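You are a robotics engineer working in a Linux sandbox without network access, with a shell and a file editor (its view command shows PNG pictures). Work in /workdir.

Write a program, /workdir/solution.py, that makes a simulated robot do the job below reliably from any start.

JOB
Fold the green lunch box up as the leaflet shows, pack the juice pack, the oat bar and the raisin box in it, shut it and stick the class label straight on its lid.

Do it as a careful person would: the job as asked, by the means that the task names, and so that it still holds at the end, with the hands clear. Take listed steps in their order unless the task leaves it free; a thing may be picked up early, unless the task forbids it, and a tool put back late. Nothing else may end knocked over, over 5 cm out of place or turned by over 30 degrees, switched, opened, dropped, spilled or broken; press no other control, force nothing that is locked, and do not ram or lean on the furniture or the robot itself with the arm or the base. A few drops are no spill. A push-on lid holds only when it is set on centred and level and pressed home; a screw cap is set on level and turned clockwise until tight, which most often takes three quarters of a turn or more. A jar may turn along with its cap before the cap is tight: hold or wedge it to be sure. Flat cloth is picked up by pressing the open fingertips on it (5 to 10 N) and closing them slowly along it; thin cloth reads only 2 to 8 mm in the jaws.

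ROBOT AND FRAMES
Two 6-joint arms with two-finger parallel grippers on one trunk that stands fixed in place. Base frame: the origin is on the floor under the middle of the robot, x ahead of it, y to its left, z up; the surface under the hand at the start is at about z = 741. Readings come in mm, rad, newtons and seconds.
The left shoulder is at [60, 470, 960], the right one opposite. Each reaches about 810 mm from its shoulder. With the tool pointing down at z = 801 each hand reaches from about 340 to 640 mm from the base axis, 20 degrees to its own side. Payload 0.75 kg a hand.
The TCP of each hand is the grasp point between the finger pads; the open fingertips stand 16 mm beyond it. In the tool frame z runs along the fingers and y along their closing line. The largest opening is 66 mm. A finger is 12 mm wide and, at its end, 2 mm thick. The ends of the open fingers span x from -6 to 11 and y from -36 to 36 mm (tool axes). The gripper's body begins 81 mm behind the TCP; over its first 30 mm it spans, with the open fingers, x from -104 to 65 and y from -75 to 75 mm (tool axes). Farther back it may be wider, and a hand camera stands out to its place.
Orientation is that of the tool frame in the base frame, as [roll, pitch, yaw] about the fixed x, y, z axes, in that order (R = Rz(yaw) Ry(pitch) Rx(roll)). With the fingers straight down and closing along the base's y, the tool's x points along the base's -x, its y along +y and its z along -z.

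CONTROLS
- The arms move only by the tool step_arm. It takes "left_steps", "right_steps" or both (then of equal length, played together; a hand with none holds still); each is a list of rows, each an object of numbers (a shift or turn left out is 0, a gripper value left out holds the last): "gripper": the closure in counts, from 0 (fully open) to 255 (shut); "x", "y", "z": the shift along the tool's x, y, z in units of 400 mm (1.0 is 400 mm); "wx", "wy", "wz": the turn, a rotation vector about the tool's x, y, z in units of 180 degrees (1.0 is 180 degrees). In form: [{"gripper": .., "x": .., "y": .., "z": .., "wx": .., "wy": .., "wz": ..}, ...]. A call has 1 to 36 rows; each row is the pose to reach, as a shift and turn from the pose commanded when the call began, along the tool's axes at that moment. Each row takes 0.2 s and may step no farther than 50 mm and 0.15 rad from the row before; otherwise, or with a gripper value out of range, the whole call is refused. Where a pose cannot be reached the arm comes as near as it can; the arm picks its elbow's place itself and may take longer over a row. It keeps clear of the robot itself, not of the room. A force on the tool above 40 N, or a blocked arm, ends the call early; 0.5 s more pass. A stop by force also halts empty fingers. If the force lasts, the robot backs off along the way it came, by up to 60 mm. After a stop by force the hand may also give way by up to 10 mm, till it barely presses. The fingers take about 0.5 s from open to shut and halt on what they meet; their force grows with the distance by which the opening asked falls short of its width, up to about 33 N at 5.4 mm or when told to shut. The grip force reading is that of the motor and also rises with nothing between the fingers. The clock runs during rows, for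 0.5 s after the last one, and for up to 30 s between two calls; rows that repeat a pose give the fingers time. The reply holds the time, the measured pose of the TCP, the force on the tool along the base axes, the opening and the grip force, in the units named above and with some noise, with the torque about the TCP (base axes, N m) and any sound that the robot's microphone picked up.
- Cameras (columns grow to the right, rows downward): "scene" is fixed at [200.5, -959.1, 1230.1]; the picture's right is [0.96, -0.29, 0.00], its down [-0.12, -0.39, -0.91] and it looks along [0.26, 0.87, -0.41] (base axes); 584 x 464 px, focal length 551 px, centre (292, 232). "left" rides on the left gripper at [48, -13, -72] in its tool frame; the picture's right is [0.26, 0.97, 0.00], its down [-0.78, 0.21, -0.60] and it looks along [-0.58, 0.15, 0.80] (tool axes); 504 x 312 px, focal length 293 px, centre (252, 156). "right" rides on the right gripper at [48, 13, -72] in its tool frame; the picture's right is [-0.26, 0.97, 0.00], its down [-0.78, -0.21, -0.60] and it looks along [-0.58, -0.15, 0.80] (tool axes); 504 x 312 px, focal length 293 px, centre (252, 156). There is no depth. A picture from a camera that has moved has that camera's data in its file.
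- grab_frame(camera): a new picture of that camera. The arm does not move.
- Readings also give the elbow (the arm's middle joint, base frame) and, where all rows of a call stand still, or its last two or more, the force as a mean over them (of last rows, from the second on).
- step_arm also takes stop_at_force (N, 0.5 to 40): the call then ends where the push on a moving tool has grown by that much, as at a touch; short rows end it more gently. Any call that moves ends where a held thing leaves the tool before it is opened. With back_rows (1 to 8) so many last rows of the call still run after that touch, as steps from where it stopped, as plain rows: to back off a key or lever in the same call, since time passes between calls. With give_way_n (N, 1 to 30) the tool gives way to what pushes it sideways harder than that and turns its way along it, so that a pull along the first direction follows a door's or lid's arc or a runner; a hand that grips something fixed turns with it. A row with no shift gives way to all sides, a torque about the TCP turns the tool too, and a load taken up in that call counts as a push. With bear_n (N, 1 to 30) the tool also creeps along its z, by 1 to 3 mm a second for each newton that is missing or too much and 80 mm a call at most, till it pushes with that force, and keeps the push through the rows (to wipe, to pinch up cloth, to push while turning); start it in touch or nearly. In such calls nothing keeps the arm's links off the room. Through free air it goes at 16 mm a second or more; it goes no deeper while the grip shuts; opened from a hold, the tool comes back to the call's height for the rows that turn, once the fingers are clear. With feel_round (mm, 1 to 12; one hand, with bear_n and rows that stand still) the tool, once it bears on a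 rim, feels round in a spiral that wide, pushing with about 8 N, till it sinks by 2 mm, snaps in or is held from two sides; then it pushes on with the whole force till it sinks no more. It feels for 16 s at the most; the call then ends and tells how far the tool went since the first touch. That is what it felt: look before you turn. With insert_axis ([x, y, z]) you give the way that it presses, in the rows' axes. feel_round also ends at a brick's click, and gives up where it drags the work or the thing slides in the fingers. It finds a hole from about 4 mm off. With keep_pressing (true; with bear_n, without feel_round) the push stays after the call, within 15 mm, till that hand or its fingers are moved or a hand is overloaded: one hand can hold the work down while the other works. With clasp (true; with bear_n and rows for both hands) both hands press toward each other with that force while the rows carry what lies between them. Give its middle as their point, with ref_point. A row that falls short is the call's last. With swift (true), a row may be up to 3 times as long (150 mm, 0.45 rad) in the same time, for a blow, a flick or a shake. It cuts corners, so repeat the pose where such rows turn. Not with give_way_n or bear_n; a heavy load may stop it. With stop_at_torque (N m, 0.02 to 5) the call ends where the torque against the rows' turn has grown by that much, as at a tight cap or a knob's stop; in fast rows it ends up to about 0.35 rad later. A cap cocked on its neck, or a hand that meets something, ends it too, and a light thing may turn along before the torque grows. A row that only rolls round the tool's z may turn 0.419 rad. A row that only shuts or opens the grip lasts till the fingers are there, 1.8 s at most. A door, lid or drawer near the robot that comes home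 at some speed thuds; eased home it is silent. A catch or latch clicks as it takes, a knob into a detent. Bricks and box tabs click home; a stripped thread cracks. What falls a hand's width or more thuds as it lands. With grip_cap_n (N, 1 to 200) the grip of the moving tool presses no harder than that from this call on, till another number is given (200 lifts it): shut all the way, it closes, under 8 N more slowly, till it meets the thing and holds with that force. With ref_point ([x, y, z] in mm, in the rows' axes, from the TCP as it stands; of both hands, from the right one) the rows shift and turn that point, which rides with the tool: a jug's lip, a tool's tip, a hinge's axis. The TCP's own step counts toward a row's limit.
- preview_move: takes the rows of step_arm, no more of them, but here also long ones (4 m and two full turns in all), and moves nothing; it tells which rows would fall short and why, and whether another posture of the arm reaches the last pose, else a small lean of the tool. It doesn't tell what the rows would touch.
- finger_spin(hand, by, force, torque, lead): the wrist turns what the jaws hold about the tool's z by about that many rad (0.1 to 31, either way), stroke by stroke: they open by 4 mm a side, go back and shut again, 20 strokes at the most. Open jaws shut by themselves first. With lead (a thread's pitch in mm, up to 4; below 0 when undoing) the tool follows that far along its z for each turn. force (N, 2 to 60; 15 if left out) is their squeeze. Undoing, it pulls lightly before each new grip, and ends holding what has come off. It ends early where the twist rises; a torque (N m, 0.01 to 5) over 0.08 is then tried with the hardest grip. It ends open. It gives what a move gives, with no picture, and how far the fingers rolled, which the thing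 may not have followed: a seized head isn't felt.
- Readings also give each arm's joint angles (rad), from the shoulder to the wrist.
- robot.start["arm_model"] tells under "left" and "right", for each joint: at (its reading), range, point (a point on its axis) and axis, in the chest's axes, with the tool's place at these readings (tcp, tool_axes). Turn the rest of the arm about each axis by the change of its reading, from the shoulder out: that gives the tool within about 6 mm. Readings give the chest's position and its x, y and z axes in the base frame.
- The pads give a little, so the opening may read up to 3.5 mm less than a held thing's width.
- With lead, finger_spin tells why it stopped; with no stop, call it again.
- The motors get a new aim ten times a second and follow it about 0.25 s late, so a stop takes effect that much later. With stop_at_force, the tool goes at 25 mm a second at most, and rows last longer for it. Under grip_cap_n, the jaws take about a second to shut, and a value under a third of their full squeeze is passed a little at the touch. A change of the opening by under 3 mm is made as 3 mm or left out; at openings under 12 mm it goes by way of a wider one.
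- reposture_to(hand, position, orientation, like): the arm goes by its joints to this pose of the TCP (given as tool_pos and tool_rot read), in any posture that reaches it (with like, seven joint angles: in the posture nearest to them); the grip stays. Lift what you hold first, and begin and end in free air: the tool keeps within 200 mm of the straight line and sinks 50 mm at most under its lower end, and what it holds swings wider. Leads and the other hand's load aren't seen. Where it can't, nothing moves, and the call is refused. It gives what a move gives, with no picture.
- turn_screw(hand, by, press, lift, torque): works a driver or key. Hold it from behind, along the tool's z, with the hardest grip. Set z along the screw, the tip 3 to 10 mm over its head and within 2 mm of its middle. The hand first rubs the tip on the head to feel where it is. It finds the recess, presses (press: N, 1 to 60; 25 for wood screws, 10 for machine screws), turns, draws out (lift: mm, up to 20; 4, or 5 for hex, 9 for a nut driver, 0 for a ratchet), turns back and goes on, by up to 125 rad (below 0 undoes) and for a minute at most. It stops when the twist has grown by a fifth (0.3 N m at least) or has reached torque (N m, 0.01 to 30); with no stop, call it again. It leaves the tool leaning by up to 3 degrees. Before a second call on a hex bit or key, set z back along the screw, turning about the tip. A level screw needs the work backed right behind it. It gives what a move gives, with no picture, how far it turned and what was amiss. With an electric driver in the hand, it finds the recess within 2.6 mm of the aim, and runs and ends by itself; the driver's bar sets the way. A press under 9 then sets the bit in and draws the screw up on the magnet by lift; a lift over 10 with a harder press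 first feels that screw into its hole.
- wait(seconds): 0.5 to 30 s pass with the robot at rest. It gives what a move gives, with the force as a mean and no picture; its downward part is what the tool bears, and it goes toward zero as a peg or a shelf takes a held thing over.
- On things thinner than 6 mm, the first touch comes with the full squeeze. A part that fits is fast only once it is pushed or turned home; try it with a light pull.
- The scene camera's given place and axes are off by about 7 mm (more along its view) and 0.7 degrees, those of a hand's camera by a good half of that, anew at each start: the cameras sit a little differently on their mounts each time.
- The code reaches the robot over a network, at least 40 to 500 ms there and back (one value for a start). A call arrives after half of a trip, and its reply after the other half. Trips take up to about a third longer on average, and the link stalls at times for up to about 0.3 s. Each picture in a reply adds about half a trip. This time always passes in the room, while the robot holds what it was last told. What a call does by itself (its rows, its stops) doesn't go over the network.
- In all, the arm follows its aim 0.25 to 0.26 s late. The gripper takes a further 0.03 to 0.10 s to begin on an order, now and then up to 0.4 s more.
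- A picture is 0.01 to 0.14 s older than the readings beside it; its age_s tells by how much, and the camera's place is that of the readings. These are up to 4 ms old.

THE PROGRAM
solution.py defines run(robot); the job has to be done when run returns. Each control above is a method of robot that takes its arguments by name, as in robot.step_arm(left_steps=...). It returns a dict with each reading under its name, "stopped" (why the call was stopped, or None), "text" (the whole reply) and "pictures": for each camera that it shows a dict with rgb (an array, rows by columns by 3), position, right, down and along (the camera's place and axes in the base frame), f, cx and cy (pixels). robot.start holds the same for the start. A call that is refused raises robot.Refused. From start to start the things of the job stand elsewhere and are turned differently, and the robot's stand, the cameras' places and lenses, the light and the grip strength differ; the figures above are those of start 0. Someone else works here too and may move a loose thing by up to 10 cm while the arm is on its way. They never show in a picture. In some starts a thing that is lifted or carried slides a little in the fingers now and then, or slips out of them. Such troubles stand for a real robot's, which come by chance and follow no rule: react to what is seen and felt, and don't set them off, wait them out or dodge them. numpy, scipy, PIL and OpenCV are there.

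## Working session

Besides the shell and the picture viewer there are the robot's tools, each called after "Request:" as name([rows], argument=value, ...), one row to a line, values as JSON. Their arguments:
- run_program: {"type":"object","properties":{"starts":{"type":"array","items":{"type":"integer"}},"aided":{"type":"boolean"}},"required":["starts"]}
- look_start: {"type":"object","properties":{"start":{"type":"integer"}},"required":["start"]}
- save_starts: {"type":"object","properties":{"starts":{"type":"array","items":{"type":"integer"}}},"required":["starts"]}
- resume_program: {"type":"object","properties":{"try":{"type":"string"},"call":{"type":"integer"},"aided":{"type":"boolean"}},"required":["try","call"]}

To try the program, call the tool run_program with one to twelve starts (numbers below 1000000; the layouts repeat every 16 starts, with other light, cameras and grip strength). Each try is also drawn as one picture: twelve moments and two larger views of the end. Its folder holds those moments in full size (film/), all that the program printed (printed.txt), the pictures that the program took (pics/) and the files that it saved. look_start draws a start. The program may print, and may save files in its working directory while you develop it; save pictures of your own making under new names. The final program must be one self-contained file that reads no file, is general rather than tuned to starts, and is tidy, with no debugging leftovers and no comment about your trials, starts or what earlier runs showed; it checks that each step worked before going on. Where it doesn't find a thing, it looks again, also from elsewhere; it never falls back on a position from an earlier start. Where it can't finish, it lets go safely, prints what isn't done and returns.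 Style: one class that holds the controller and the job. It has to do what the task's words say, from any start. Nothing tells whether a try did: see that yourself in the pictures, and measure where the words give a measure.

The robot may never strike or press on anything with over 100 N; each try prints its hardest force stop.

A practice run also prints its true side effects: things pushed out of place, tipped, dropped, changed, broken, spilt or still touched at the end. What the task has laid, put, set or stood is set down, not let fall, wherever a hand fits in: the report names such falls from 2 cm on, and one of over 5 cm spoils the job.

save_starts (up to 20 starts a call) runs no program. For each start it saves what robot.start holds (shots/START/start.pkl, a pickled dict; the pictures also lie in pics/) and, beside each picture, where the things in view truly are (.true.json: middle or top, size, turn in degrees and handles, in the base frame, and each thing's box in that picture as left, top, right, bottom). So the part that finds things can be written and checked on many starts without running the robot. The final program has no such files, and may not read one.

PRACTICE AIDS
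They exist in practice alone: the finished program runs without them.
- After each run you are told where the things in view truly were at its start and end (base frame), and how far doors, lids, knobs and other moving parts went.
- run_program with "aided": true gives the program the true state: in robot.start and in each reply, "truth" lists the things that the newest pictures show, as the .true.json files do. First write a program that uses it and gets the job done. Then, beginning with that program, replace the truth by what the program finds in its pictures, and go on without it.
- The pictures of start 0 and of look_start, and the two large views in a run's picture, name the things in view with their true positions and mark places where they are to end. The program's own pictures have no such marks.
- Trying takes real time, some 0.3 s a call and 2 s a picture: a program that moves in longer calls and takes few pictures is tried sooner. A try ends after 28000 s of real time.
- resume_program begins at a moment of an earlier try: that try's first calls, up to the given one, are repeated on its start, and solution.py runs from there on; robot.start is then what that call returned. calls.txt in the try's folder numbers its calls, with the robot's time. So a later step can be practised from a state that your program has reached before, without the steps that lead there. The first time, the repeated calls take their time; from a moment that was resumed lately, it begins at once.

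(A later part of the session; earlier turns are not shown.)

Request:
resume_program(try="148_start82", call=536, aided=true)

```text
start 82: the program ran to its end; ended at 969 s after 21 calls; force stops 0; side effects: none; picture: runs/154_start82/film.png
truly, at the start (base frame, mm): green lunch box middle [312.0, 430.0, 750.0], turned -15.0 degrees; juice pack middle [594.0, 207.0, 763.0], turned 6.0 degrees; green lunch box inside top [313.0, 434.0, 751.0], turned -15.0 degrees; oat bar middle [613.0, 527.0, 757.0], turned -6.0 degrees; raisin box middle [724.0, 405.0, 757.0], turned 98.0 degrees; class label middle [170.0, 785.0, 824.0], turned -53.0 degrees; green lunch box right outer wall middle [436.0, 398.0, 750.0], turned to -0.0 degrees (shut 90.0, open 0.0); green lunch box right back ear middle [448.0, 479.0, 750.0], turned to 0.0 degrees (shut 90.0, open 0.0); green lunch box right wall top middle [467.0, 390.0, 750.0], turned to 0.0 degrees (shut 90.0, open 0.0); green lunch box back wall middle [333.0, 511.0, 750.0], turned to -0.0 degrees (shut 90.0, open 0.0); green lunch box right inner wall middle [498.0, 382.0, 750.0], turned to 0.0 degrees (shut 90.0, open 0.0); green lunch box right front ear middle [406.0, 321.0, 750.0], turned to -0.0 degrees (shut 90.0, open 0.0); green lunch box right lid wing middle [459.0, 563.0, 750.0], turned to 0.0 degrees (shut 90.0, open 0.0); green lunch box front wall middle [291.0, 350.0, 750.0], turned to 0.0 degrees (shut 90.0, open 0.0); green lunch box lid middle [354.0, 589.0, 750.0], turned to -0.0 degrees (shut 90.0, open 0.0); green lunch box left back ear middle [218.0, 539.0, 750.0], turned to 0.0 degrees (shut 90.0, open 0.0)
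truly, at the end (base frame, mm): green lunch box middle [417.0, 482.0, 750.0], turned 97.0 degrees; juice pack middle [404.0, 533.0, 766.0], turned -84.0 degrees; oat bar middle [613.0, 527.0, 757.0], turned -6.0 degrees; raisin box middle [813.0, 403.0, 757.0], turned 100.0 degrees; green lunch box front wall middle [471.0, 488.0, 779.0], turned to 89.3 degrees (shut 90.0, open 0.0); green lunch box left wall top middle [428.0, 387.0, 808.0], turned to 84.3 degrees (shut 90.0, open 0.0); green lunch box left outer wall middle [428.0, 384.0, 779.0], turned to 89.5 degrees (shut 90.0, open 0.0); green lunch box right inner wall middle [406.0, 572.0, 780.0], turned to 96.1 degrees (shut 90.0, open 0.0); green lunch box right wall top middle [405.0, 576.0, 808.0], turned to 83.2 degrees (shut 90.0, open 0.0); green lunch box right outer wall middle [405.0, 580.0, 779.0], turned to 89.5 degrees (shut 90.0, open 0.0); green lunch box left lid wing middle [371.0, 368.0, 861.0], turned to -9.4 degrees (shut 90.0, open 0.0); green lunch box back wall middle [363.0, 475.0, 779.0], turned to 89.2 degrees (shut 90.0, open 0.0); green lunch box lid middle [361.0, 475.0, 860.0], turned to -0.3 degrees (shut 90.0, open 0.0); green lunch box tuck flap middle [360.0, 475.0, 938.0], turned to 0.0 degrees (shut 90.0, open 0.0)
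truly, parts that move: green lunch box right outer wall turns from 90 (shut) to 0 (open) degrees: -0 at the start, -0 to 89.5 on the way, 89.5 at the end; green lunch box right back ear turns from 90 (shut) to 0 (open) degrees: 0 at the start, 0 to 0 on the way, 0 at the end; green lunch box right wall top turns from 90 (shut) to 0 (open) degrees: 0 at the start, 0 to 83.2 on the way, 83.2 at the end; green lunch box back wall turns from 90 (shut) to 0 (open) degrees: -0 at the start, -0 to 89.2 on the way, 89.2 at the end; green lunch box right inner wall turns from 90 (shut) to 0 (open) degrees: 0 at the start, 0 to 96.1 on the way, 96.1 at the end; green lunch box right front ear turns from 90 (shut) to 0 (open) degrees: -0 at the start, -0 to -0 on the way, -0 at the end; green lunch box right lid wing turns from 90 (shut) to 0 (open) degrees: 0 at the start, 0 to 0.1 on the way, 0.1 at the end; green lunch box front wall turns from 90 (shut) to 0 (open) degrees: 0 at the start, 0 to 89.3 on the way, 89.3 at the end
```

```bash
cd /workdir; ls runs | tail -2; cat runs/154_start82/out.txt | cut -c1-200
```

```text
153_start82
154_start82
DO 537 t951 draw raisin box into reach l 0 53 1 @422 480 97 r362/95
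   other finger dz -9
   held 2 [15.7, -3.8, -3.2]
RES 53 10 66 5 15 [0. 0. 0.] 97.0
   other finger dz -10
   held 2 [14.3, -2.8, -3.7]
RES 53 17 42 5 15 [0. 0. 0.] 97.0
   other finger dz -10
   held 2 [15.3, -2.8, -4.0]
RES 53 25 30 5 15 [5. 2. 0.] 100.0
  ! 555 left hand out of reach, approached as far as the arm can: row 9 (row 9: joint 2 at its end (1 is at the should
the arm fell short
RES 45 0 14 5 9 [0. 0. 0.] 100.0
the hand cannot follow the way
RES 40 0 14 5 5 [0. 0. 0.] 100.0
== MARK end 557 t 969.0 cpu 1
```

```bash
cd /workdir/dev; cat > _e.py <<'E'
from ed import *
rep('''        variants = choices(off_centre=(0, 0.25, 0.5), pitch=(35, 42, 48, 53), flip=(1, -1))
''','''        variants = choices(pitch=(35, 42, 48), off_centre=(0, 0.4), flip=(1, -1))
''')
rep('''    def raking(self, name, hand):''','''    def pulling(self, name, hand):
        """Pulls a piece of food nearer by its near end, if the fingers reach no more of it."""
        _, length, height = FOOD[name]

        def plan(depth, skew, pitch, end):
            near_end = self.things[name].pose @ turn(Z, end) @ shift(vec(0, depth - length / 2, 11 - height / 2)) @ turn(Z, skew)

            def at(drawn, up, opening=OPEN):
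                lean = pitch - (up + drawn) / 6
                return self.at_tip(near_end @ frame(vec(0, -drawn, up), vec(0, sin(lean), -cos(lean)), -X), opening)

            return dict(enter=[at(20, 50), at(0, 12), at(0, 0)], grip=[at(0, 0, 0)], lead=[at(70, 0, 0)],
                        leave=[at(70, 0), at(70, 50)])

        def act(legs, **_):
            self.move(legs['enter'], stride=12)
            self.move(legs['grip'], stride=OPEN, dwell=12, grip_cap_n=GENTLE_GRIP)
            self.insist(legs['lead'], stride=8)
            self.insist(legs['leave'][:1], dwell=4)
            self.move(legs['leave'], grip_cap_n=FULL_GRIP)

        variants = choices(depth=(22, 15, 10), skew=(0, 15, -15, 30, -30), pitch=(45, 53), end=(0, 180))
        return Stroke(f'pull the {name} into reach', plan, act, variants, touching=[name], hands=[hand], subject=name)

    def raking(self, name, hand):''')
rep('''            self.perform(*(self.raking(name, hand) for hand in HANDS), may_shift=False)''','''            self.perform(*(way(name, hand) for way in (self.pulling, self.raking) for hand in HANDS), may_shift=False)''')
E
python3 _e.py; cat src/70_pack.py; python3 ed.py course stroke_is_clear
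```

```text
    # ---- Packing ----

    @staticmethod
    def hold_on(name, pitch):
        """Where the fingertips hold a piece of food, in its own frame: across it, with the hand leaning toward its -y end."""
        top = FOOD[name][2] / 2
        return frame(vec(0, 6 * sin(pitch), max(top - 17, 5.5 - top)), vec(0, sin(pitch), -cos(pitch)), X)

    def holds(self, name):
        return np.abs(self.width() - FOOD[name][::2]).min() < 6

    def taking(self, name, hand, pitch, skews=(0, 12, -12)):
        """A piece of food that is taken askew lines up with the jaws."""
        width, hold, taken_from = FOOD[name][0], self.hold_on(name, pitch), self.things[name].pose[:3, 3]

        def plan(skew, end):
            held = self.things[name].pose @ turn(Z, end + skew) @ hold
            return dict(enter=[self.at_tip(held @ shift(way), min(width + 26 + abs(skew), OPEN))
                               for way in ((25, 0, -90), -35 * Z, ORIGIN)],
                        grip=[self.at_tip(held, 0)], leave=[self.at_tip(shift(45 * Z) @ held, 0)])

        def act(legs, **_):
            self.move(legs['enter'], stride=15)
            self.move(legs['grip'], stride=OPEN, dwell=12, grip_cap_n=JUICE_GRIP if name == 'juice pack' else GENTLE_GRIP)
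            if not self.holds(name):
                raise Setback(f'the fingers missed the {name}')
            self.load = Load(name, self.things.pop(name).body, shift(TIP) @ inv(hold),
                             lambda: self.setting_aside(name, hand, pitch, taken_from))
            self.move(legs['leave'], stride=10)

        skews = [skew for skew in skews if width + 12 * abs(sin(skew)) < 60 * cos(skew)]
        return Stroke(f'take the {name}', plan, act, choices(skew=skews, end=(0, 180)), touching=[name],
                      hands=[hand], subject=name)

    def put_down(self, name, legs, pose):
        if not self.holds(name):
            raise Slipped(f'the {name} has left the fingers')
        self.move(legs['enter'], stride=12, dwell=1)
        self.load, self.things[name] = None, SimpleNamespace(body=block(FOOD[name]), pose=pose)
        self.move(legs['leave'][:1], stride=OPEN, dwell=8)
        self.move(legs['leave'], stride=15, grip_cap_n=FULL_GRIP)

    def laying(self, name, hand, pitch):
        """The juice and the raisins go to the ends, with the hand tilted away from the wall, and the bar between them.

        Each is led up to the back wall, so that the flap finds room in front of it.
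        """
        size = FOOD[name]

        def plan(x):
            tilt = 11 * np.sign(x) * (abs(x) > 30)
            place = vec(x, 48 - size[1] / 2, CARD + (size[2] + size[0] * abs(sin(tilt))) / 2)

            def at(way, opening):
                return self.at_tip(self.footing() @ shift(place + way) @ turn(-Y, tilt) @ self.hold_on(name, pitch), opening)

            down = [(-x / 4, -16, 85), (-x / 8, 2, 64), (-x / 10, 2, 45)]
            return dict(enter=[at(way, 0) for way in down + [(0, 9, 6), ORIGIN]],
                        leave=[at(way, size[0] + 8) for way in [ORIGIN] + down[::-1]])

        def act(legs, x):
            self.put_down(name, legs, self.footing() @ shift(vec(x, 46 - size[1] / 2, size[2] / 2)))
            if not self.sees(name):
                self.seek(name)
            self.review()
            self.count_in(name)

        places = [x for x in (51, -51) if all(x * other < 0 for other in self.packed.values())]
        return Stroke(f'pack the {name}', plan, act, choices(x=places or [-self.packed['juice pack'] / 20]),
                      touching=[name], hands=[hand])

    def count_in(self, name):
        """Counts a piece of food as packed if it was last seen inside the box."""
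        x, y, _ = apply(inv(self.footing()), self.things[name].pose[:3, 3])
        if abs(x) < 85 and abs(y) < 45:
            self.packed[name] = x
            del self.things[name]
        return name in self.packed

    def setting_aside(self, name, hand, pitch, origin):
        """Sets a piece of food down within easy reach, as far from the middle of the work as the table allows."""
        size = FOOD[name]
        body = block(size)
        places = np.array([(*(SHOULDER[hand][:2] + polar(r, a)), a + (-45 if pitch > 0 else 135))
                           for r in range(260, 590, 20) for a in range(-90, 91, 3)])
        merit = norm(places[:, :2] - self.middle[:2], axis=1)
        merit -= 0.5 * norm(places[:, :2] - SHOULDER[self.nearest_hand(origin)][:2], axis=1)
        poses = standing(places[np.argsort(-merit)], self.state[TABLE] + size[2] / 2)
        others = self.cloud(self.room_bodies([name]) + self.box_bodies())
        free = (pose for pose in poses[self.overlap(poses, body.corners / 2) > 0] if self.gap([(body, pose)], others, 40) > 36)

        def plan(pose):
            held = pose @ self.hold_on(name, pitch)
            return dict(enter=[self.at_tip(shift(height * Z) @ held, 0) for height in (45, 0)],
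                        leave=[self.at_tip(shift(height * Z) @ held, size[0] + 20) for height in (0, 80)])

        def act(legs, pose):
            self.put_down(name, legs, pose)

        return Stroke(f'set the {name} aside', plan, act, choices(pose=list(itertools.islice(free, 60))),
                      touching=[name], hands=[hand], subject=None)

    def pulling(self, name, hand):
        """Pulls a piece of food nearer by its near end, if the fingers reach no more of it."""
        _, length, height = FOOD[name]

        def plan(depth, skew, pitch, end):
            near_end = self.things[name].pose @ turn(Z, end) @ shift(vec(0, depth - length / 2, 11 - height / 2)) @ turn(Z, skew)

            def at(drawn, up, opening=OPEN):
                lean = pitch - (up + drawn) / 6
                return self.at_tip(near_end @ frame(vec(0, -drawn, up), vec(0, sin(lean), -cos(lean)), -X), opening)

            return dict(enter=[at(20, 50), at(0, 12), at(0, 0)], grip=[at(0, 0, 0)], lead=[at(70, 0, 0)],
                        leave=[at(70, 0), at(70, 50)])

        def act(legs, **_):
            self.move(legs['enter'], stride=12)
            self.move(legs['grip'], stride=OPEN, dwell=12, grip_cap_n=GENTLE_GRIP)
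            self.insist(legs['lead'], stride=8)
            self.insist(legs['leave'][:1], dwell=4)
            self.move(legs['leave'], grip_cap_n=FULL_GRIP)

        variants = choices(depth=(22, 15, 10), skew=(0, 15, -15, 30, -30), pitch=(45, 53), end=(0, 180))
        return Stroke(f'pull the {name} into reach', plan, act, variants, touching=[name], hands=[hand], subject=name)

    def raking(self, name, hand):
        """Draws a piece of food along under the fingertips, if it lies too far off or too near the stand to be gripped."""
        half = vec(*FOOD[name]) / 2

        def plan(off_centre, pitch, flip):
            pose = self.things[name].pose
            centre = pose[:3, 3]
            to_stand = np.clip(centre, self.plate.corners.min(0) + 30, self.plate.corners.max(0) - 30) - centre
            goal, facing = (self.middle, to_stand) if norm(to_stand) < 150 else (SHOULDER[hand], centre - SHOULDER[hand])
            way = vec(*polar(1, bearing(goal - centre)), 0)
            spot = apply(pose, off_centre * half * (way @ pose[:3, :3]) + half * Z)

            def at(drawn, height):
                lean = pitch - (height + drawn) / 6
                tip = turn(Z, bearing(facing)) @ frame(height * Z, vec(sin(lean), 0, -cos(lean)), flip * Y)
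                return self.at_tip(shift(spot + drawn * way) @ tip, 14)

            return dict(enter=[at(20, 50), at(0, 8), at(0, 0)], lead=[at(0, 0), at(80, 0)], leave=[at(80, 50)])

        def act(legs, **_):
            self.move(legs['enter'], stride=12)
            self.insist(legs['lead'], stride=8, push=5)
            self.move(legs['leave'])

        variants = choices(pitch=(35, 42, 48), off_centre=(0, 0.4), flip=(1, -1))
        return Stroke(f'draw the {name} into reach', plan, act, variants, touching=[name], hands=[hand], subject=name)

    def set_aside(self, name, may_shift=True):
        self.seek(name)
        origin = self.things[name].pose[:3, 3]
        ways = itertools.product(((0, 12, -12), (24, -24, 34, -34, 44, -44)), HANDS, (-19, -5, 19, -32, -45))
        if not self.carry([(self.taking(name, *way, skews), partial(self.setting_aside, name, *way, origin))
                           for skews, *way in ways], may_shift):
            self.perform(*(way(name, hand) for way in (self.pulling, self.raking) for hand in HANDS), may_shift=False)
            raise Setback(f'the {name} lay out of reach')

    def pack(self, name):
        self.seek(name)
        ways = itertools.product(HANDS, (19, 15, 24))
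        if not self.count_in(name) and not self.carry([(self.taking(name, *way), partial(self.laying, name, *way))
                                                       for way in ways]):
            self.set_aside(name)

    def course(self, legs):
        """The poses and openings of a whole stroke, in coarse steps."""
        waypoints = sum(legs.values(), [])
        return self.rows(waypoints[:1] + waypoints, swing=12)

    def stroke_is_clear(self, hand, qs, openings, things, panels):
        """The whole hand keeps off the things; all but the fingers keeps off the table and these panels."""
        return all(self.gap(self.arm_bodies(hand, qs[i], openings[i]), things) > 7
                   and self.clearance(hand, qs[i], None, panels) > 0.5 and self.is_permitted(hand, qs[i], openings[i])
                   for i in self.random.permutation(len(qs)))
```

```bash
cd /workdir/dev; cat > /tmp/t.py <<'E'
def test(j):
    for k in range(5):
        try:
            j.pack('raisin box')
        except Setback as s:
            print('Setback',s)
            with contextlib.suppress(Setback): j.recover(s)
        print('AT',j.things['raisin box'].pose[:3,3] if 'raisin box' in j.things else None)
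        if 'raisin box' in j.packed: break
E
python3 build.py 148_start82 s536 < /tmp/t.py;  cat > /tmp/t1.py <<'E'
exec(open('/workdir/dev/core.py').read())
R=Replay('148_start82')
for yaw in (0,20,40):
  for dx in (15,8,0,-10,-20,-30,-50):
    j=R.at('s536'); t=j.things['raisin box']; t.pose[0,3]+=dx; t.pose=t.pose@turn(Z,yaw)
    c=j.choose(j.pulling('raisin box','left')) or j.choose(j.raking('raisin box','left')); print(yaw,dx,c and c[3])
E
python3 /tmp/t1.py
```

```text
resume 148_start82 536
0 15 None
0 8 None
0 0 {'depth': 15, 'skew': -15, 'pitch': 53, 'end': 180}
0 -10 {'depth': 10, 'skew': 0, 'pitch': 53, 'end': 180}
0 -20 {'depth': 15, 'skew': 0, 'pitch': 53, 'end': 180}
0 -30 {'depth': 22, 'skew': 0, 'pitch': 53, 'end': 180}
0 -50 {'depth': 22, 'skew': 0, 'pitch': 45, 'end': 180}
20 15 None
20 8 None
20 0 {'depth': 10, 'skew': -30, 'pitch': 53, 'end': 180}
20 -10 {'depth': 22, 'skew': -30, 'pitch': 53, 'end': 180}
20 -20 {'depth': 22, 'skew': -30, 'pitch': 45, 'end': 180}
20 -30 {'depth': 22, 'skew': -15, 'pitch': 53, 'end': 180}
20 -50 {'depth': 22, 'skew': -15, 'pitch': 45, 'end': 180}
40 15 None
40 8 None
40 0 None
40 -10 {'pitch': 48, 'off_centre': 0.4, 'flip': 1}
40 -20 {'pitch': 48, 'off_centre': 0.4, 'flip': 1}
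40 -30 {'depth': 15, 'skew': -30, 'pitch': 53, 'end': 180}
40 -50 {'depth': 22, 'skew': -30, 'pitch': 45, 'end': 180}
```

Request:
resume_program(try="148_start82", call=536, aided=true)

```text
start 82: the program ran to its end; ended at 1065 s after 57 calls; force stops 0; side effects: none; picture: runs/155_start82/film.png
truly, at the start (base frame, mm): green lunch box middle [312.0, 430.0, 750.0], turned -15.0 degrees; juice pack middle [594.0, 207.0, 763.0], turned 6.0 degrees; green lunch box inside top [313.0, 434.0, 751.0], turned -15.0 degrees; oat bar middle [613.0, 527.0, 757.0], turned -6.0 degrees; raisin box middle [724.0, 405.0, 757.0], turned 98.0 degrees; class label middle [170.0, 785.0, 824.0], turned -53.0 degrees; green lunch box right outer wall middle [436.0, 398.0, 750.0], turned to -0.0 degrees (shut 90.0, open 0.0); green lunch box right back ear middle [448.0, 479.0, 750.0], turned to 0.0 degrees (shut 90.0, open 0.0); green lunch box right wall top middle [467.0, 390.0, 750.0], turned to 0.0 degrees (shut 90.0, open 0.0); green lunch box back wall middle [333.0, 511.0, 750.0], turned to -0.0 degrees (shut 90.0, open 0.0); green lunch box right inner wall middle [498.0, 382.0, 750.0], turned to 0.0 degrees (shut 90.0, open 0.0); green lunch box right front ear middle [406.0, 321.0, 750.0], turned to -0.0 degrees (shut 90.0, open 0.0); green lunch box right lid wing middle [459.0, 563.0, 750.0], turned to 0.0 degrees (shut 90.0, open 0.0); green lunch box front wall middle [291.0, 350.0, 750.0], turned to 0.0 degrees (shut 90.0, open 0.0); green lunch box lid middle [354.0, 589.0, 750.0], turned to -0.0 degrees (shut 90.0, open 0.0); green lunch box left back ear middle [218.0, 539.0, 750.0], turned to 0.0 degrees (shut 90.0, open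 0.0)
truly, at the end (base frame, mm): green lunch box middle [416.0, 480.0, 750.0], turned 96.0 degrees; juice pack middle [404.0, 532.0, 766.0], turned -85.0 degrees; green lunch box inside top [412.0, 480.0, 751.0], turned 96.0 degrees; oat bar middle [613.0, 527.0, 757.0], turned -6.0 degrees; raisin box middle [406.0, 428.0, 760.0], turned -81.0 degrees; class label middle [170.0, 785.0, 824.0], turned -53.0 degrees; green lunch box tuck flap middle [359.0, 474.0, 938.0], turned to 0.0 degrees (shut 90.0, open 0.0); green lunch box right lid wing middle [349.0, 582.0, 861.0], turned to 0.2 degrees (shut 90.0, open 0.0); green lunch box right wall top middle [406.0, 575.0, 808.0], turned to 83.2 degrees (shut 90.0, open 0.0); green lunch box lid middle [360.0, 474.0, 860.0], turned to -0.2 degrees (shut 90.0, open 0.0); green lunch box right inner wall middle [406.0, 571.0, 780.0], turned to 96.1 degrees (shut 90.0, open 0.0); green lunch box right outer wall middle [406.0, 578.0, 779.0], turned to 89.5 degrees (shut 90.0, open 0.0); green lunch box front wall middle [470.0, 486.0, 779.0], turned to 89.3 degrees (shut 90.0, open 0.0); green lunch box back wall middle [361.0, 475.0, 779.0], turned to 89.3 degrees (shut 90.0, open 0.0); green lunch box left lid wing middle [368.0, 367.0, 861.0], turned to -9.4 degrees (shut 90.0, open 0.0); green lunch box left wall top middle [425.0, 385.0, 808.0], turned to 84.3 degrees (shut 90.0, open 0.0)
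truly, parts that move: green lunch box right outer wall turns from 90 (shut) to 0 (open) degrees: -0 at the start, -0 to 89.5 on the way, 89.5 at the end; green lunch box right back ear turns from 90 (shut) to 0 (open) degrees: 0 at the start, 0 to 89.5 on the way, 89.5 at the end; green lunch box right wall top turns from 90 (shut) to 0 (open) degrees: 0 at the start, 0 to 83.2 on the way, 83.2 at the end; green lunch box back wall turns from 90 (shut) to 0 (open) degrees: -0 at the start, -0 to 89.3 on the way, 89.3 at the end; green lunch box right inner wall turns from 90 (shut) to 0 (open) degrees: 0 at the start, 0 to 96.1 on the way, 96.1 at the end; green lunch box right front ear turns from 90 (shut) to 0 (open) degrees: -0 at the start, -0 to 89.5 on the way, 89.5 at the end; green lunch box right lid wing turns from 90 (shut) to 0 (open) degrees: 0 at the start, 0 to 0.2 on the way, 0.2 at the end; green lunch box front wall turns from 90 (shut) to 0 (open) degrees: 0 at the start, 0 to 89.3 on the way, 89.3 at the end
```

```bash
cd /workdir; ls runs | tail -1; cat runs/155_start82/out.txt | cut -c1-200
```

```text
155_start82
DO 542 t954 pull raisin box into reach l 15 -15 53 180 @422 480 97 r362/95
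Setback the raisin box lay out of reach
obs0 556 sll ok 197/203 mv 0 -0  | d[2.4 5.3 0.7] 0.3 t0 lt=84 li=95 lw=-9 rt=83 ri=96
AT [816.3 399.2 756.8]
DO 563 t995 take raisin box l 0 0 @423 480 97 r363/95
DO 568 t1009 set raisin box aside l [357 737] @423 480 97 r363/95
AT [357.4 737.7 756.8]
DO 575 t1035 take raisin box l -12 180 @423 480 97 r363/95
obs1 584 sl ok 80/86 mv 0 0  | d[2.1 5.4 0.7] 0.2 t0 lt=84 li=95 lw=-9 rt=83 ri=96
DO 581 t1051 pack raisin box l -51 @423 481 97 r363/95
obs2 592 sll ok 214/219 mv 2 -1  | d[1.9 5.6 0.7] 0.2 t0 lt=84 li=95 lw=-9 rt=83 ri=96
  items jui [52.  5. 18.] -1 t0; rai [-51.  14.  12.] 3 t0;
AT None
== MARK end 593 t 1065.0 cpu 11
```

```bash
cd /workdir/dev; cp -r src src_v11; grep -n -B1 -A14 "^Stroke" src/00_head.py; sed -n '/def __init__/,/^$/p' src/00_head.py; python3 ed.py tucking overlap ways_for arm_is_free; cat mall.sh; grep -n "^def standing" -A10 src/00_head.py;  grep -n "^def corners" -A4 src/00_head.py
```

```text
219-#   its tilts are the poses that it tips the box through.
220:Stroke = namedtuple('Stroke', 'name plan act variants moving touching support swept hands subject after tilts',
221-                    defaults=((), (), ORIGIN[None], ORIGIN[None], HANDS, 'box', None, ()))
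222-
223-# What the fingers hold, its pose in the tool frame, and a maker of the stroke that puts it down again.
224-Load = namedtuple('Load', 'name body pose put_back')
225-
226-
227-class Setback(Exception):
228-    """A step did not go as it should."""
229-
230-
231-class NoRoom(Setback):
232-    """There is no place for the box at which a stroke can be made."""
233-
234-
    def __init__(self, robot):
        self.robot = robot
        self.reply = robot.start
        self.random = np.random.default_rng(0)
        self.aim = {hand: self.read_joints(hand) for hand in HANDS}
        self.command = {hand: self.read_pose(hand) for hand in HANDS}
        self.friction = {hand: np.zeros(6) for hand in HANDS}
        self.opening = {hand: OPEN for hand in HANDS}
        self.parked = {hand: PARKED for hand in HANDS}
        self.hand = 'left'
        self.workers = list(HANDS)
        self.load = None
        self.push = 0.0
        self.adrift = set()
        self.clicks = 0
        self.done = set()
        self.peaks = Counter()
        self.tries, self.ways_tried, self.setbacks = Counter(), Counter(), 0
        self.build_robot()
        self.build_blank()
        self.things = {}
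        self.middle, self.on_table, self.table = None, [], None
        self.packed = {}
        self.label_across = False
        self.casts = {camera: [] for camera in BLOCK}
        self.state = np.zeros(STATES)
        self.state[TABLE] = 741
        arm = [2.0] * 6 + [0.4] * 3 + [3.0] * 3 + [0.7]
        scene = [1e-3] * 6 + [0.7] * 3 + [6.0, 6.0, 12.0, 0.7]
        self.covariance = np.diag(np.r_[30, 30, 8, 8, 0.01, [0.3] * 16, arm, arm, scene] ** 2)

    def tucking(self):
        """One fingertip pushes the flap down; then the jaws straddle its crease and lead the lid down till the flap is inside.

        The flap is bent no more than it must be, as only its spring against the front wall keeps the lid shut.
        The box slides while the wings wedge in, so the hand follows it by sight, and the jaws narrow by what the flap lacks.
        """
        start = max(self.angle('lid') + 6, 10)
        keys = [(lid, -36) for lid in (start + 8, 26, 34, 44, 53, 59, 65, 68)
                if lid >= start + 8] + [(73, -55), (77, -85), (83, -95), (90, -102)]

        def plan(narrow=37, **place):
            def at(lid, *waypoint):
                return self.across('flap', base=self.pose_of('lid', {'lid': lid}), **place)(*waypoint)

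            def pushing(lid, angle, lean, opening):
                return at(start + lid, polar(34, angle) + polar(CARD / 2, angle - 90), lean, opening, INNER)

            return dict(enter=[at(start, vec(height, 10), -20, 56, INNER) for height in (80, 35)],
                        push=[pushing(*key) for key in ((0, max(self.angle('flap'), 60), -20, 56),
                                                        (2, 88, -25, 56), (5, 108, -34, 50))],
                        lead=[at(lid, vec(-32, -CARD / 2), lean, narrow if 50 < lid < 70 else 41, OUTER) for lid, lean in keys],
                        leave=[at(90, vec(-32, -70), -90, 41, OUTER)])

        def act(legs, **place):
            self.move(legs['enter'], stride=15)
            self.insist(legs['push'], stride=5, dwell=1)
            for i, (lid, _) in enumerate(keys):
                self.bear_down(legs['lead'][i:i + 1], 10, stride=5, dwell=1)
                if lid < 68:
                    self.track({'lid': lid - 5, 'flap': 115}, 6)
                    if lid < 50 and self.angle('lid') < lid - 12:
                        self.free_lid()
                        raise Setback('a wing keeps the lid from going down')
                    lack = (121 if lid < 50 else 117) - self.angle('flap')
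                    legs = plan(np.clip(self.opening[self.hand] - lack / 1.7, 27, 41), **place)
            self.insist(legs['lead'][-1:], push=14)
            self.wait(SETTING_TIME)
            self.insist(legs['leave'], stride=10)
            self.expect(SHUT, 2)
            if min(map(self.angle, SHUT)) > 75:
                self.state = self.bent(SHUT)
                self.done.add('lid')

        return Stroke('shut the lid', plan, act, choices(along=(0,), pitch=(0, 20, -20), flip=(1, -1)), self.carried_by('lid'))

    def overlap(self, poses, points):
        """For each pose of the points, how far they lie within the part of the table that is known."""
        moved = poses[:, :2] @ np.insert(points, 3, 1, axis=1).T
        return -(self.table[:, :2] @ moved + self.table[:, 2:]).max((1, 2), initial=-np.inf)

    def ways_for(self, stroke):
        """The hands and wrist bends that may make a stroke. The wrist must not flip over with food in the fingers."""
        hands = [hand for hand in stroke.hands if hand in self.workers or len(stroke.hands) == 1]
        return hands, (1,) if set(stroke.touching) & set(FOOD) else (1, -1)

    def arm_is_free(self, stroke, variant, hand, moves):
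        """For each move of the box: whether the arm keeps off it while the stroke tips it over."""
        free = np.ones(len(moves), bool)
        for tilt in stroke.tilts:
            held = inv(self.footing() @ stroke.tilts[-1]) @ stroke.plan(**variant)['lead'][-1][0]
            boxes = moves @ self.footing() @ tilt
            waist, rise = np.degrees(self.inverse(hand, boxes @ held, 1)[:, :2] + (0, ELBOW_OFFSET)).T
            upper_arm = UPPER_ARM * np.c_[polar(sin(rise), waist).T, cos(rise)]
            shoulder, elbow = (np.einsum('nji,nj->ni', boxes[:, :3, :3], SHOULDER[hand] + way - boxes[:, :3, 3])
                               for way in (0, upper_arm))
            line = np.vstack([np.linspace(elbow, end, 9) for end in (shoulder, apply(held, -HAND * Z))])
            card = cKDTree(apply(inv(self.footing()), self.cloud(self.box_bodies())))
            free &= np.isinf(card.query(line, distance_upper_bound=52)[0]).all(0)
        return free

#!/bin/bash
# all stands on the mock; strokes/slides/asides
cd /workdir; cp solution.py /tmp/sol_mock.py; export SOL=/tmp/sol_mock.py; A=${@:-$(seq 0 15) 18 34 21 22 23 40 26 42 27 44 45 30 46 31}
printf '%s\n' $A | xargs -P1 -I{} sh -c 'OMP_NUM_THREADS=1 OPENBLAS_NUM_THREADS=1 python dev/mock.py {} > /tmp/mo_{}.txt 2>&1'
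for i in $A; do f=/tmp/mo_$i.txt; echo -n "$i:$(grep -c ^DO $f)/$(grep -Ec 'slide box|drag box' $f)/$(grep -c 'DO.*aside' $f)$(grep -Eo '[A-Za-z]*(Setback|Error)\(.*' $f | tail -1) "; done; echo
81:def standing(places, height):
82-    """The level poses at places (x, y, yaw)."""
83-    poses = np.tile(np.eye(4), (len(places), 1, 1))
84-    poses[:, :2, 0], poses[:, :2, 1] = polar(1, places[:, 2]).T, polar(1, places[:, 2] + 90).T
85-    poses[:, :2, 3], poses[:, 2, 3] = places[:, :2], height
86-    return poses
87-
88-
89-def turn_between(a, b):
90-    """Rotation vector (degrees, in the axes of a) that takes pose a to pose b."""
91-    return np.degrees(cv2.Rodrigues(a[:3, :3].T @ b[:3, :3])[0].ravel())
100:def corners(xs, ys, zs):
101-    return np.array(list(itertools.product(xs, ys, zs)), float)
102-
103-
104-def spread(low, high, spacing):
```

```bash
cd /workdir/dev; python3 ed.py seek survey; sed -n 210,221p src/00_head.py; cat mock.py | head -70
```

```text
    def seek(self, name):
        """Looks for a thing with a hand camera: where it was, where a picture hints at it, and then farther and farther round."""
        places = [self.under(self.things[name].pose)] if name in self.things else []
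        places.append(self.under(self.glimpse(self.snap('scene'), name, self.middle, 550)[1]))
        round_about = [self.middle + (*polar(radius, a), 0) for radius, step in ((220, 60), (400, 24))
                       for a in range(0, 360, step)]
        places += sorted((place for place in round_about if self.gap(self.room_bodies(FOOD), place[None] + 70 * Z) > 20),
                         key=lambda place: norm(place - places[0]))
        tried = []
        while places and len(tried) < 30:
            place = places.pop(0)
            with contextlib.suppress(Setback):
                view = self.look(place + 40 * Z, Z, 290, hand=self.nearest_hand(place))
                tried.append(place)
                self.things.pop(name, None)
                if self.find(view, name, place, 70):
                    return
                hints = self.glimpse(view, name, place, 300), self.glimpse(self.snap('scene'), name, self.middle, 550)
                for likeness, pose in sorted(hints, key=lambda hint: hint[0]):
                    if likeness > 0.4 and norm(tried - self.under(pose), axis=1).min() > 50:
                        self.note(name, likeness, pose)
                        places.insert(0, self.under(pose))
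        raise Setback(f'the {name} is not to be seen')

    def survey(self):
        """Finds all things, and takes the table to be the area that they span."""
        self.wake()
        views = [self.snap('scene')]
        self.find_box(views)
        self.find_leaflet(views)
        for hand in HANDS:
            self.parked[hand] = self.parking_posture(views[0], hand)
            self.park(hand)
        views.append(self.snap('scene'))
        self.find_box(views[1:])
        self.find_leaflet(views)
        self.middle = self.state[:3].copy()
        self.seek('feeder')
        for name in FOOD:
            self.find(views[1], name, self.middle, 550)
        self.workers = [hand for hand in HANDS if norm(self.middle - SHOULDER[hand]) < 830]
        for hand in self.workers:
            self.calibrate(hand)
        self.find_leaflet(views)
        self.middle = self.state[:3].copy()
        for name in [*FOOD, 'feeder']:
            self.seek(name)
        self.widen_table(np.vstack([apply(pose, body.corners) for body, pose in self.room_bodies()[1:] + self.box_bodies()[:1]]))
        self.follow_leaflet(self.snap('scene'))

BLOCK = {'left': 21, 'right': 34, 'scene': 47}
STATES = 60

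# A stroke of one hand:
#   plan(**variant) gives its legs, each a list of (pose, opening) waypoints, and act(legs, **variant) runs them;
#   the hand may meet the moving panels and the things that it is touching;
#   the points in support must lie on the table, and those in swept must be free for the card to pass (both in the box frame);
#   its subject is looked at once more before it begins;
#   it can be made only where the stroke that it comes after can be made too;
#   its tilts are the poses that it tips the box through.
Stroke = namedtuple('Stroke', 'name plan act variants moving touching support swept hands subject after tilts',
                    defaults=((), (), ORIGIN[None], ORIGIN[None], HANDS, 'box', None, ()))
# mock.py start... : runs solution.py's test on a kinematic stand-in (no physics, predictions are believed)
import sys,os,pickle,glob,json,time
D='/tmp/mock'+sys.argv[1]; os.makedirs(D,exist_ok=True); os.chdir(D)
def one(i):
    G={}; exec(compile(open(os.environ.get('SOL','/workdir/solution.py')).read(),'/workdir/solution.py','exec'),G); globals().update({k:v for k,v in G.items() if k not in('print','__builtins__')})
    J=G['LunchBoxJob']; T={}
    for f in glob.glob(f'/workdir/shots/{i}/pics/*.true.json'):
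        for t in json.load(open(f))['things']: T[t['name']]=t
    TAB=[(-7,135),(31,279),(54,147),(14,157),(-1,120),(55,105),(12,164),(12,133),(52,226),(14,145),(54,136),(4,115),(15,194),(0,219),(-13,119),(12,211)]
    b0=[t for f in glob.glob(f'/workdir/shots/{i%16}/pics/*.true.json') for t in json.load(open(f))['things'] if t['name']=='green lunch box'][0]; b1=T['green lunch box']
    BENCH=shift(vec(*b1['centre'])-1.5*Z)@turn(Z,TAB[i%16][0]+b1['yaw']-b0['yaw'])@shift(-TAB[i%16][1]*X); G['BENCH']=BENCH
    class R:
        class Refused(Exception): pass
        def __init__(s):
            s.start=pickle.load(open(f'/workdir/shots/{i}/start.pkl','rb')); s.start['truth']=list(T.values()); s.L=dict(s.start,text='t:',truth=[]); j=J(s); s.cmd=j.command; s.q=j.aim; s.pics=0
        def put(s,h):
            P=s.cmd[h]; s.L=dict(s.L,**{h+'_tool_pos':list(P[:3,3]),h+'_tool_rot':list(Rotation.from_matrix(P[:3,:3]).as_euler('xyz')),h+'_joint angles':np.insert(s.q[h]*JOINT_SIGN[h],2,0)}); return s.L
        def goto(s,h,P,near):
            s.cmd[h]=P; q=min((J.inverse(h,[P],b)[0] for b in(1,-1)),key=lambda q:norm(q-near)); s.q[h]=q-J.lag(q,0)
        def reposture_to(s,hand,position,orientation,like):
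            P=shift(position);P[:3,:3]=Rotation.from_euler('xyz',orientation).as_matrix(); s.goto(hand,P,np.delete(like,2)*JOINT_SIGN[hand]); return s.put(hand)
        def step_arm(s,**k):
            for h in HANDS:
                B=s.cmd[h]
                for r in k.get(h+'_steps',[]):
                    P=B@shift(400*vec(r['x'],r['y'],r['z']))@turn(180*vec(r['wx'],r['wy'],r['wz']))
                    if max(norm(P[:3,3]-s.cmd[h][:3,3])/50,norm(turn_between(P,s.cmd[h]))/8.59)>1+2*k.get('swift',0): raise s.Refused('row too long')
                    s.goto(h,P,s.q[h]); s.L['t']=round(s.L['t']+.2,1); s.L['text']='heard: click' if s.doing.startswith('lock') else 't:'; s.L[h+'_gripper_width']=max(8 if s.doing.startswith('lock') else next((v[0] for n,v in FOOD.items() if n in s.doing),s.min_w),66*(1-r['gripper']/255))
                s.put(h)
                p=apply(inv(BENCH),apply(J.links(h,s.q[h])[-1],TIP))
                if s.doing.startswith('feel') and p[2]<0 and p[0]>0 and p[1]>-640: s.L[h+'_joint angles']=np.insert(J.inverse(h,[shift(-p[2]*Z)@J.links(h,s.q[h])[-1]],1)[0]*JOINT_SIGN[h],2,0)
            return s.L
        min_w=2.2; doing=''
        def wait(s,**k): return s.L
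        def grab_frame(s,camera): s.pics+=1; return dict(text='taken',pictures=s.start['pictures'])
    def observe(s,views,*a,**k):
        s.quality=(1,1)
        if s.table is None: b=T['green lunch box']; s.state[:3]=vec(*b['centre'])-1.5*Z; s.state[YAW]=b['yaw']; s.got=1
        return True
    TH=pickle.load(open(f'/workdir/shots/{i}/things.pkl','rb'))
    def P(t): return shift(vec(*t['centre']))@turn(Z,t['yaw'])
    TH.update({n:(corners(*np.outer(FOOD[n],(-.5,.5))),P(T[n])) for n in FOOD},feeder=(np.vstack([FEEDER,LABEL]),P(T['class label'])))
    seek=J.seek
    def seek2(s,n): s.had=dict(getattr(s,'had',{}),**s.things); seek(s,n)
    J.seek=seek2
    def give(s,n):
        if s.table is None: s.things[n]=SimpleNamespace(body=solid(TH[n][0],14),pose=TH[n][1])
        elif n not in s.things: s.things[n]=getattr(s,'had',{}).get(n) or SimpleNamespace(body=solid(TH[n][0],14),pose=TH[n][1])
        s.had=dict(getattr(s,'had',{}),**s.things); return True
    J.find_leaflet=J.follow_leaflet=lambda s,v:give(s,'leaflet'); J.find=lambda s,v,n,*a:give(s,n); J.glimpse=lambda s,v,n,*a:(1,s.footing() if n=='label' else s.had[n].pose if n in s.had else TH[n][1]); J.find_box=lambda s,v:s.observe(v)
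    J.observe=observe; prep=J.prepare; cache={}
    J.prepare=lambda s,c,p: cache.get(c) or cache.setdefault(c,prep(s,c,p))
    r=R(); G['MOCK']=r
    if G['CKPT']:
        d=pickle.loads(zlib.decompress(base64.b85decode(G['CKPT']))); r.cmd=d['command']; r.q=d['aim']
        for h in HANDS: r.put(h)
        r.start=dict(r.L)
    t=time.time(); G['run'](r); o=open('out.txt').read().split('\n')
    print('START',i,'cpu',round(time.time()-t),'pics',r.pics); print('\n'.join(l for l in o if os.environ.get('V') or not l.startswith(('obs','  mv','  !'))))
for i in sys.argv[1:]: one(int(i))
```

```bash
cd /workdir/dev; cat > _e.py <<'E'
from ed import *
rep('''#   its tilts are the poses that it tips the box through.
Stroke = namedtuple('Stroke', 'name plan act variants moving touching support swept hands subject after tilts',
                    defaults=((), (), ORIGIN[None], ORIGIN[None], HANDS, 'box', None, ()))''','''#   its tilts are the poses that it tips the box through;
#   the box must stand near one of its yaws, either way round.
ANY_YAW = range(0, 180, 10)
Stroke = namedtuple('Stroke', 'name plan act variants moving touching support swept hands subject after tilts yaws',
                    defaults=((), (), ORIGIN[None], ORIGIN[None], HANDS, 'box', None, (), ANY_YAW))''')
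rep('''        self.label_across = False
''','''        self.lid_yaws, self.label_across = None, False
''')
rep('''    def choose(self, stroke, margin=0.0):''','''    @staticmethod
    def is_turned_for(stroke, footings):
        return np.abs(wrap(np.subtract.outer(bearing(footings[..., 0].T), stroke.yaws), 180)).min(-1) < 6

    def choose(self, stroke, margin=0.0):''')
rep('''        footing = self.footing()
        if self.overlap(footing[None], stroke.support)[0] < -10 or self.gap(self.room_bodies(), apply(footing, stroke.swept)) < 4:
            return None''','''        footing = self.footing()
        if (self.overlap(footing[None], stroke.support)[0] < -10 or not self.is_turned_for(stroke, footing)
                or self.gap(self.room_bodies(), apply(footing, stroke.swept)) < 4):
            return None''')
rep('''(distance(footings, stroke.swept) > 14)
''','''(distance(footings, stroke.swept) > 14)
        supported &= self.is_turned_for(stroke, footings)
''')
rep('''        return Stroke('shut the lid', plan, act, choices(along=(0,), pitch=(0, 20, -20), flip=(1, -1)), self.carried_by('lid'))''',
'''        return Stroke('shut the lid', plan, act, choices(along=(0,), pitch=(0, 20, -20), flip=(1, -1)), self.carried_by('lid'),
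                      yaws=self.lid_yaws)''')
rep('''for side in sides if self.angle(f'{side} wing') < 40])
''','''for side in sides if self.angle(f'{side} wing') < 40])

    def shut(self):
        """The shut box cannot be turned, so the lid goes down at a yaw that suits the label, if there is room for that."""
        self.lid_yaws = self.lid_yaws or self.yaws_for_label() or ANY_YAW
        try:
            self.perform(*self.lid_strokes())
        except NoRoom:
            self.lid_yaws = ANY_YAW
            raise
''')
rep('''    def label(self):
        """The shut box cannot be turned. If the label cannot be laid along one edge of the lid, it goes along the other."""''','''    def label_pairs(self):
        ways = itertools.product(HANDS, (0, 25, -25, 45, -45, 60, -60, 66, -66, 72, -72), (1, -1))
        return [(self.peeling(*way), partial(self.sticking, *way)) for way in ways]

    def yaws_for_label(self):
        """The yaws at which the box has a few places on the table where the label can be stuck on it."""
        distance = self.room_map(self.cloud(self.room_bodies() + list(self.pedestals.values())))
        places = corners(range(240, 800, 40), range(-840, 841, 40), ANY_YAW)
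        footings = standing(places, self.state[TABLE])
        floor = self.panels['floor'].body
        free = (self.overlap(footings, floor.corners) > -15) & (distance(footings, thinned(floor.cloud, 18) + 40 * Z) > 25)
        strokes = [stroke._replace(moving=self.panels) for stroke in self.paired(self.label_pairs())]
        rooms = [self.room_for(stroke, footings[free] @ inv(self.footing()), distance) for stroke in strokes]
        yaws = [yaw for yaw, room in zip(places[free, 2], zip(*rooms)) if max(room) > 0.08]
        return [yaw for yaw, count in Counter(yaws).items() if count > 3]

    def label(self):
        """If the label cannot be laid along one edge of the lid, it goes along the other."""''')
rep('''        ways = itertools.product(HANDS, (0, 25, -25, 45, -45, 60, -60, 66, -66, 72, -72), (1, -1))
        try:
            if not self.carry([(self.peeling(*way), partial(self.sticking, *way)) for way in ways]):''','''        try:
            if not self.carry(self.label_pairs()):''')
rep('''    def carry(self, pairs, may_shift=True):
        """Makes one pair of a stroke that takes a thing and (from its maker) one that puts it down. False if none reaches it."""
        strokes = [putting()._replace(after=take) for take, putting in pairs if self.choose(take._replace(moving=self.panels))]
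''','''    def paired(self, pairs):
        """From pairs of a stroke that takes a thing and a maker of one that puts it down: those that reach the thing."""
        return [putting()._replace(after=take) for take, putting in pairs if self.choose(take._replace(moving=self.panels))]

    def carry(self, pairs, may_shift=True):
        """Takes a thing and puts it down by one of the pairs. False if none reaches it."""
        strokes = self.paired(pairs)
''')
rep("lambda: self.perform(*self.lid_strokes())\n        yield 'sticking","self.shut\n        yield 'sticking")
E
python3 _e.py; cat > /tmp/t1.py <<'E'
exec(open('/workdir/dev/core.py').read())
import re
for d in sorted(glob.glob('/workdir/runs/148_*')+glob.glob('/workdir/runs/137_*')):
    try:
        out=open(d+'/out.txt').read(); m=re.findall(r'DO (\d+) t\d+ shut lid.*',out)
        if not m: continue
        j=Replay(d.split('/')[-1]).at('s'+m[-1]); j.build_robot(); t=time.time(); y=j.yaws_for_label()
        tail=re.findall(r'DO \d+ t\d+ (\w+ \w+)',out[out.index('shut lid'):])
        print(d.split('/')[-1],'yaw %.0f'%(j.state[YAW]%180),''.join('#' if a in y else '.' for a in ANY_YAW),j.is_turned_for(Stroke('',0,0,0,yaws=y or ANY_YAW),j.footing()),'%.1fs'%(time.time()-t),tail,'no room to stick' in out)
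    except Exception as e: print(d,repr(e))
E
python3 /tmp/t1.py
```

```text
137_start21 yaw 105 ################## True 2.5s ['take label', 'stick label', 'press label'] False
137_start45 yaw 80 #....############# True 2.6s ['drag box', 'take label', 'stick label', 'press label'] False
137_start48 yaw 15 ################## True 3.5s ['drag box', 'take label', 'stick label', 'press label'] False
137_start49 yaw 159 ################## True 2.1s ['drag box', 'take label', 'stick label', 'press label'] True
137_start50 yaw 93 ################## True 1.7s ['take label', 'stick label', 'press label'] False
148_start78 yaw 174 ################## True 3.8s ['drag box', 'take label', 'stick label', 'press label'] False
148_start79 yaw 60 ################## True 5.2s ['drag box', 'take label', 'stick label', 'press label'] False
148_start80 yaw 24 ################## True 3.6s ['drag box', 'take label', 'stick label', 'press label'] False
148_start81 yaw 10 ################## True 1.8s ['drag box', 'take label', 'stick label', 'press label'] False
148_start83 yaw 14 ################## True 1.8s ['drag box', 'take label', 'stick label', 'press label'] True
148_start84 yaw 15 .....############# False 3.0s ['drag box', 'take label', 'stick label', 'press label'] False
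148_start85 yaw 77 ################## True 4.2s ['drag box', 'take label', 'stick label', 'press label'] False
148_start86 yaw 5 ################## True 5.3s ['take label', 'stick label', 'press label'] False
148_start87 yaw 26 ################## True 2.4s ['drag box', 'take label', 'stick label', 'press label'] False
```

```bash
cd /workdir/dev; cat > /tmp/t1.py <<'E'
exec(open('/workdir/dev/core.py').read())
import re
ims=[]
for name in ('148_start83','137_start49','148_start84'):
    out=open(f'/workdir/runs/{name}/out.txt').read(); m=re.findall(r'DO (\d+) t\d+ drag box.*',out)
    j=Replay(name).at('s'+m[-1]); j.build_robot(); j.label_across=False
    distance = j.room_map(j.cloud(j.room_bodies() + list(j.pedestals.values())))
    places = corners(range(240, 800, 20), range(-840, 841, 20), [j.state[YAW]])
    footings = standing(places, j.state[TABLE]); floor=j.panels['floor'].body
    free = (j.overlap(footings, floor.corners) > -15) & (distance(footings, thinned(floor.cloud, 18) + 40 * Z) > 25)
    strokes=j.paired(j.label_pairs()); print(name,j.state[PLACE],len(strokes),j.workers,j.done)
    rooms=np.array([j.room_for(s, footings[free] @ inv(j.footing()), distance) for s in strokes])
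    print((rooms>.05).sum(1),[s.hands for s in strokes])
    good=places[free][rooms.max(0)>.05]
    im=plan_view(j,good,k=.3)
    for p in places[free]: im[int((1100-p[0])*.3),int((950-p[1])*.3)]=(255,0,0)
    ims.append(im)
    st=j.state; ok=0
    for p in good[::max(1,len(good)//12)]:
        j.state=j.placed(p); print(p,any(j.choose(s,.04) for s in strokes),end=';'); j.state=st
    print()
sheet(ims,2)
E
python3 /tmp/t1.py
```

```text
148_start83 [ 406.64 -253.54 1815.57] 5 ['left', 'right'] {'raisin box', 'lid', 'juice pack', 'long walls', 'left', 'right', 'oat bar', 'room'}
[0 0 0 0 0] [['left'], ['left'], ['left'], ['left'], ['left']]

137_start49 [ 393.86 -181.4  1059.34] 4 ['left', 'right'] {'raisin box', 'lid', 'long walls', 'left', 'room', 'right', 'oat bar', 'juice pack'}
[0 0 0 0] [['left'], ['left'], ['left'], ['left']]

148_start84 [ 388.95 -219.62 1817.42] 12 ['left', 'right'] {'lid', 'left', 'right', 'long walls'}
[ 0 11  0  0  0  0  0  0  0  0  0  0] [['left'], ['left'], ['left'], ['left'], ['left'], ['left'], ['left'], ['left'], ['left'], ['left'], ['left'], ['left']]
[ 400.      0.   1817.42] True;[ 420.      0.   1817.42] True;[ 420.     20.   1817.42] True;[ 440.     20.   1817.42] True;[ 440.     40.   1817.42] True;[ 460.     40.   1817.42] True;[ 460.     60.   1817.42] True;[ 480.     60.   1817.42] True;[ 480.     80.   1817.42] True;[ 500.     80.   1817.42] True;[ 500.    100.   1817.42] True;
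```

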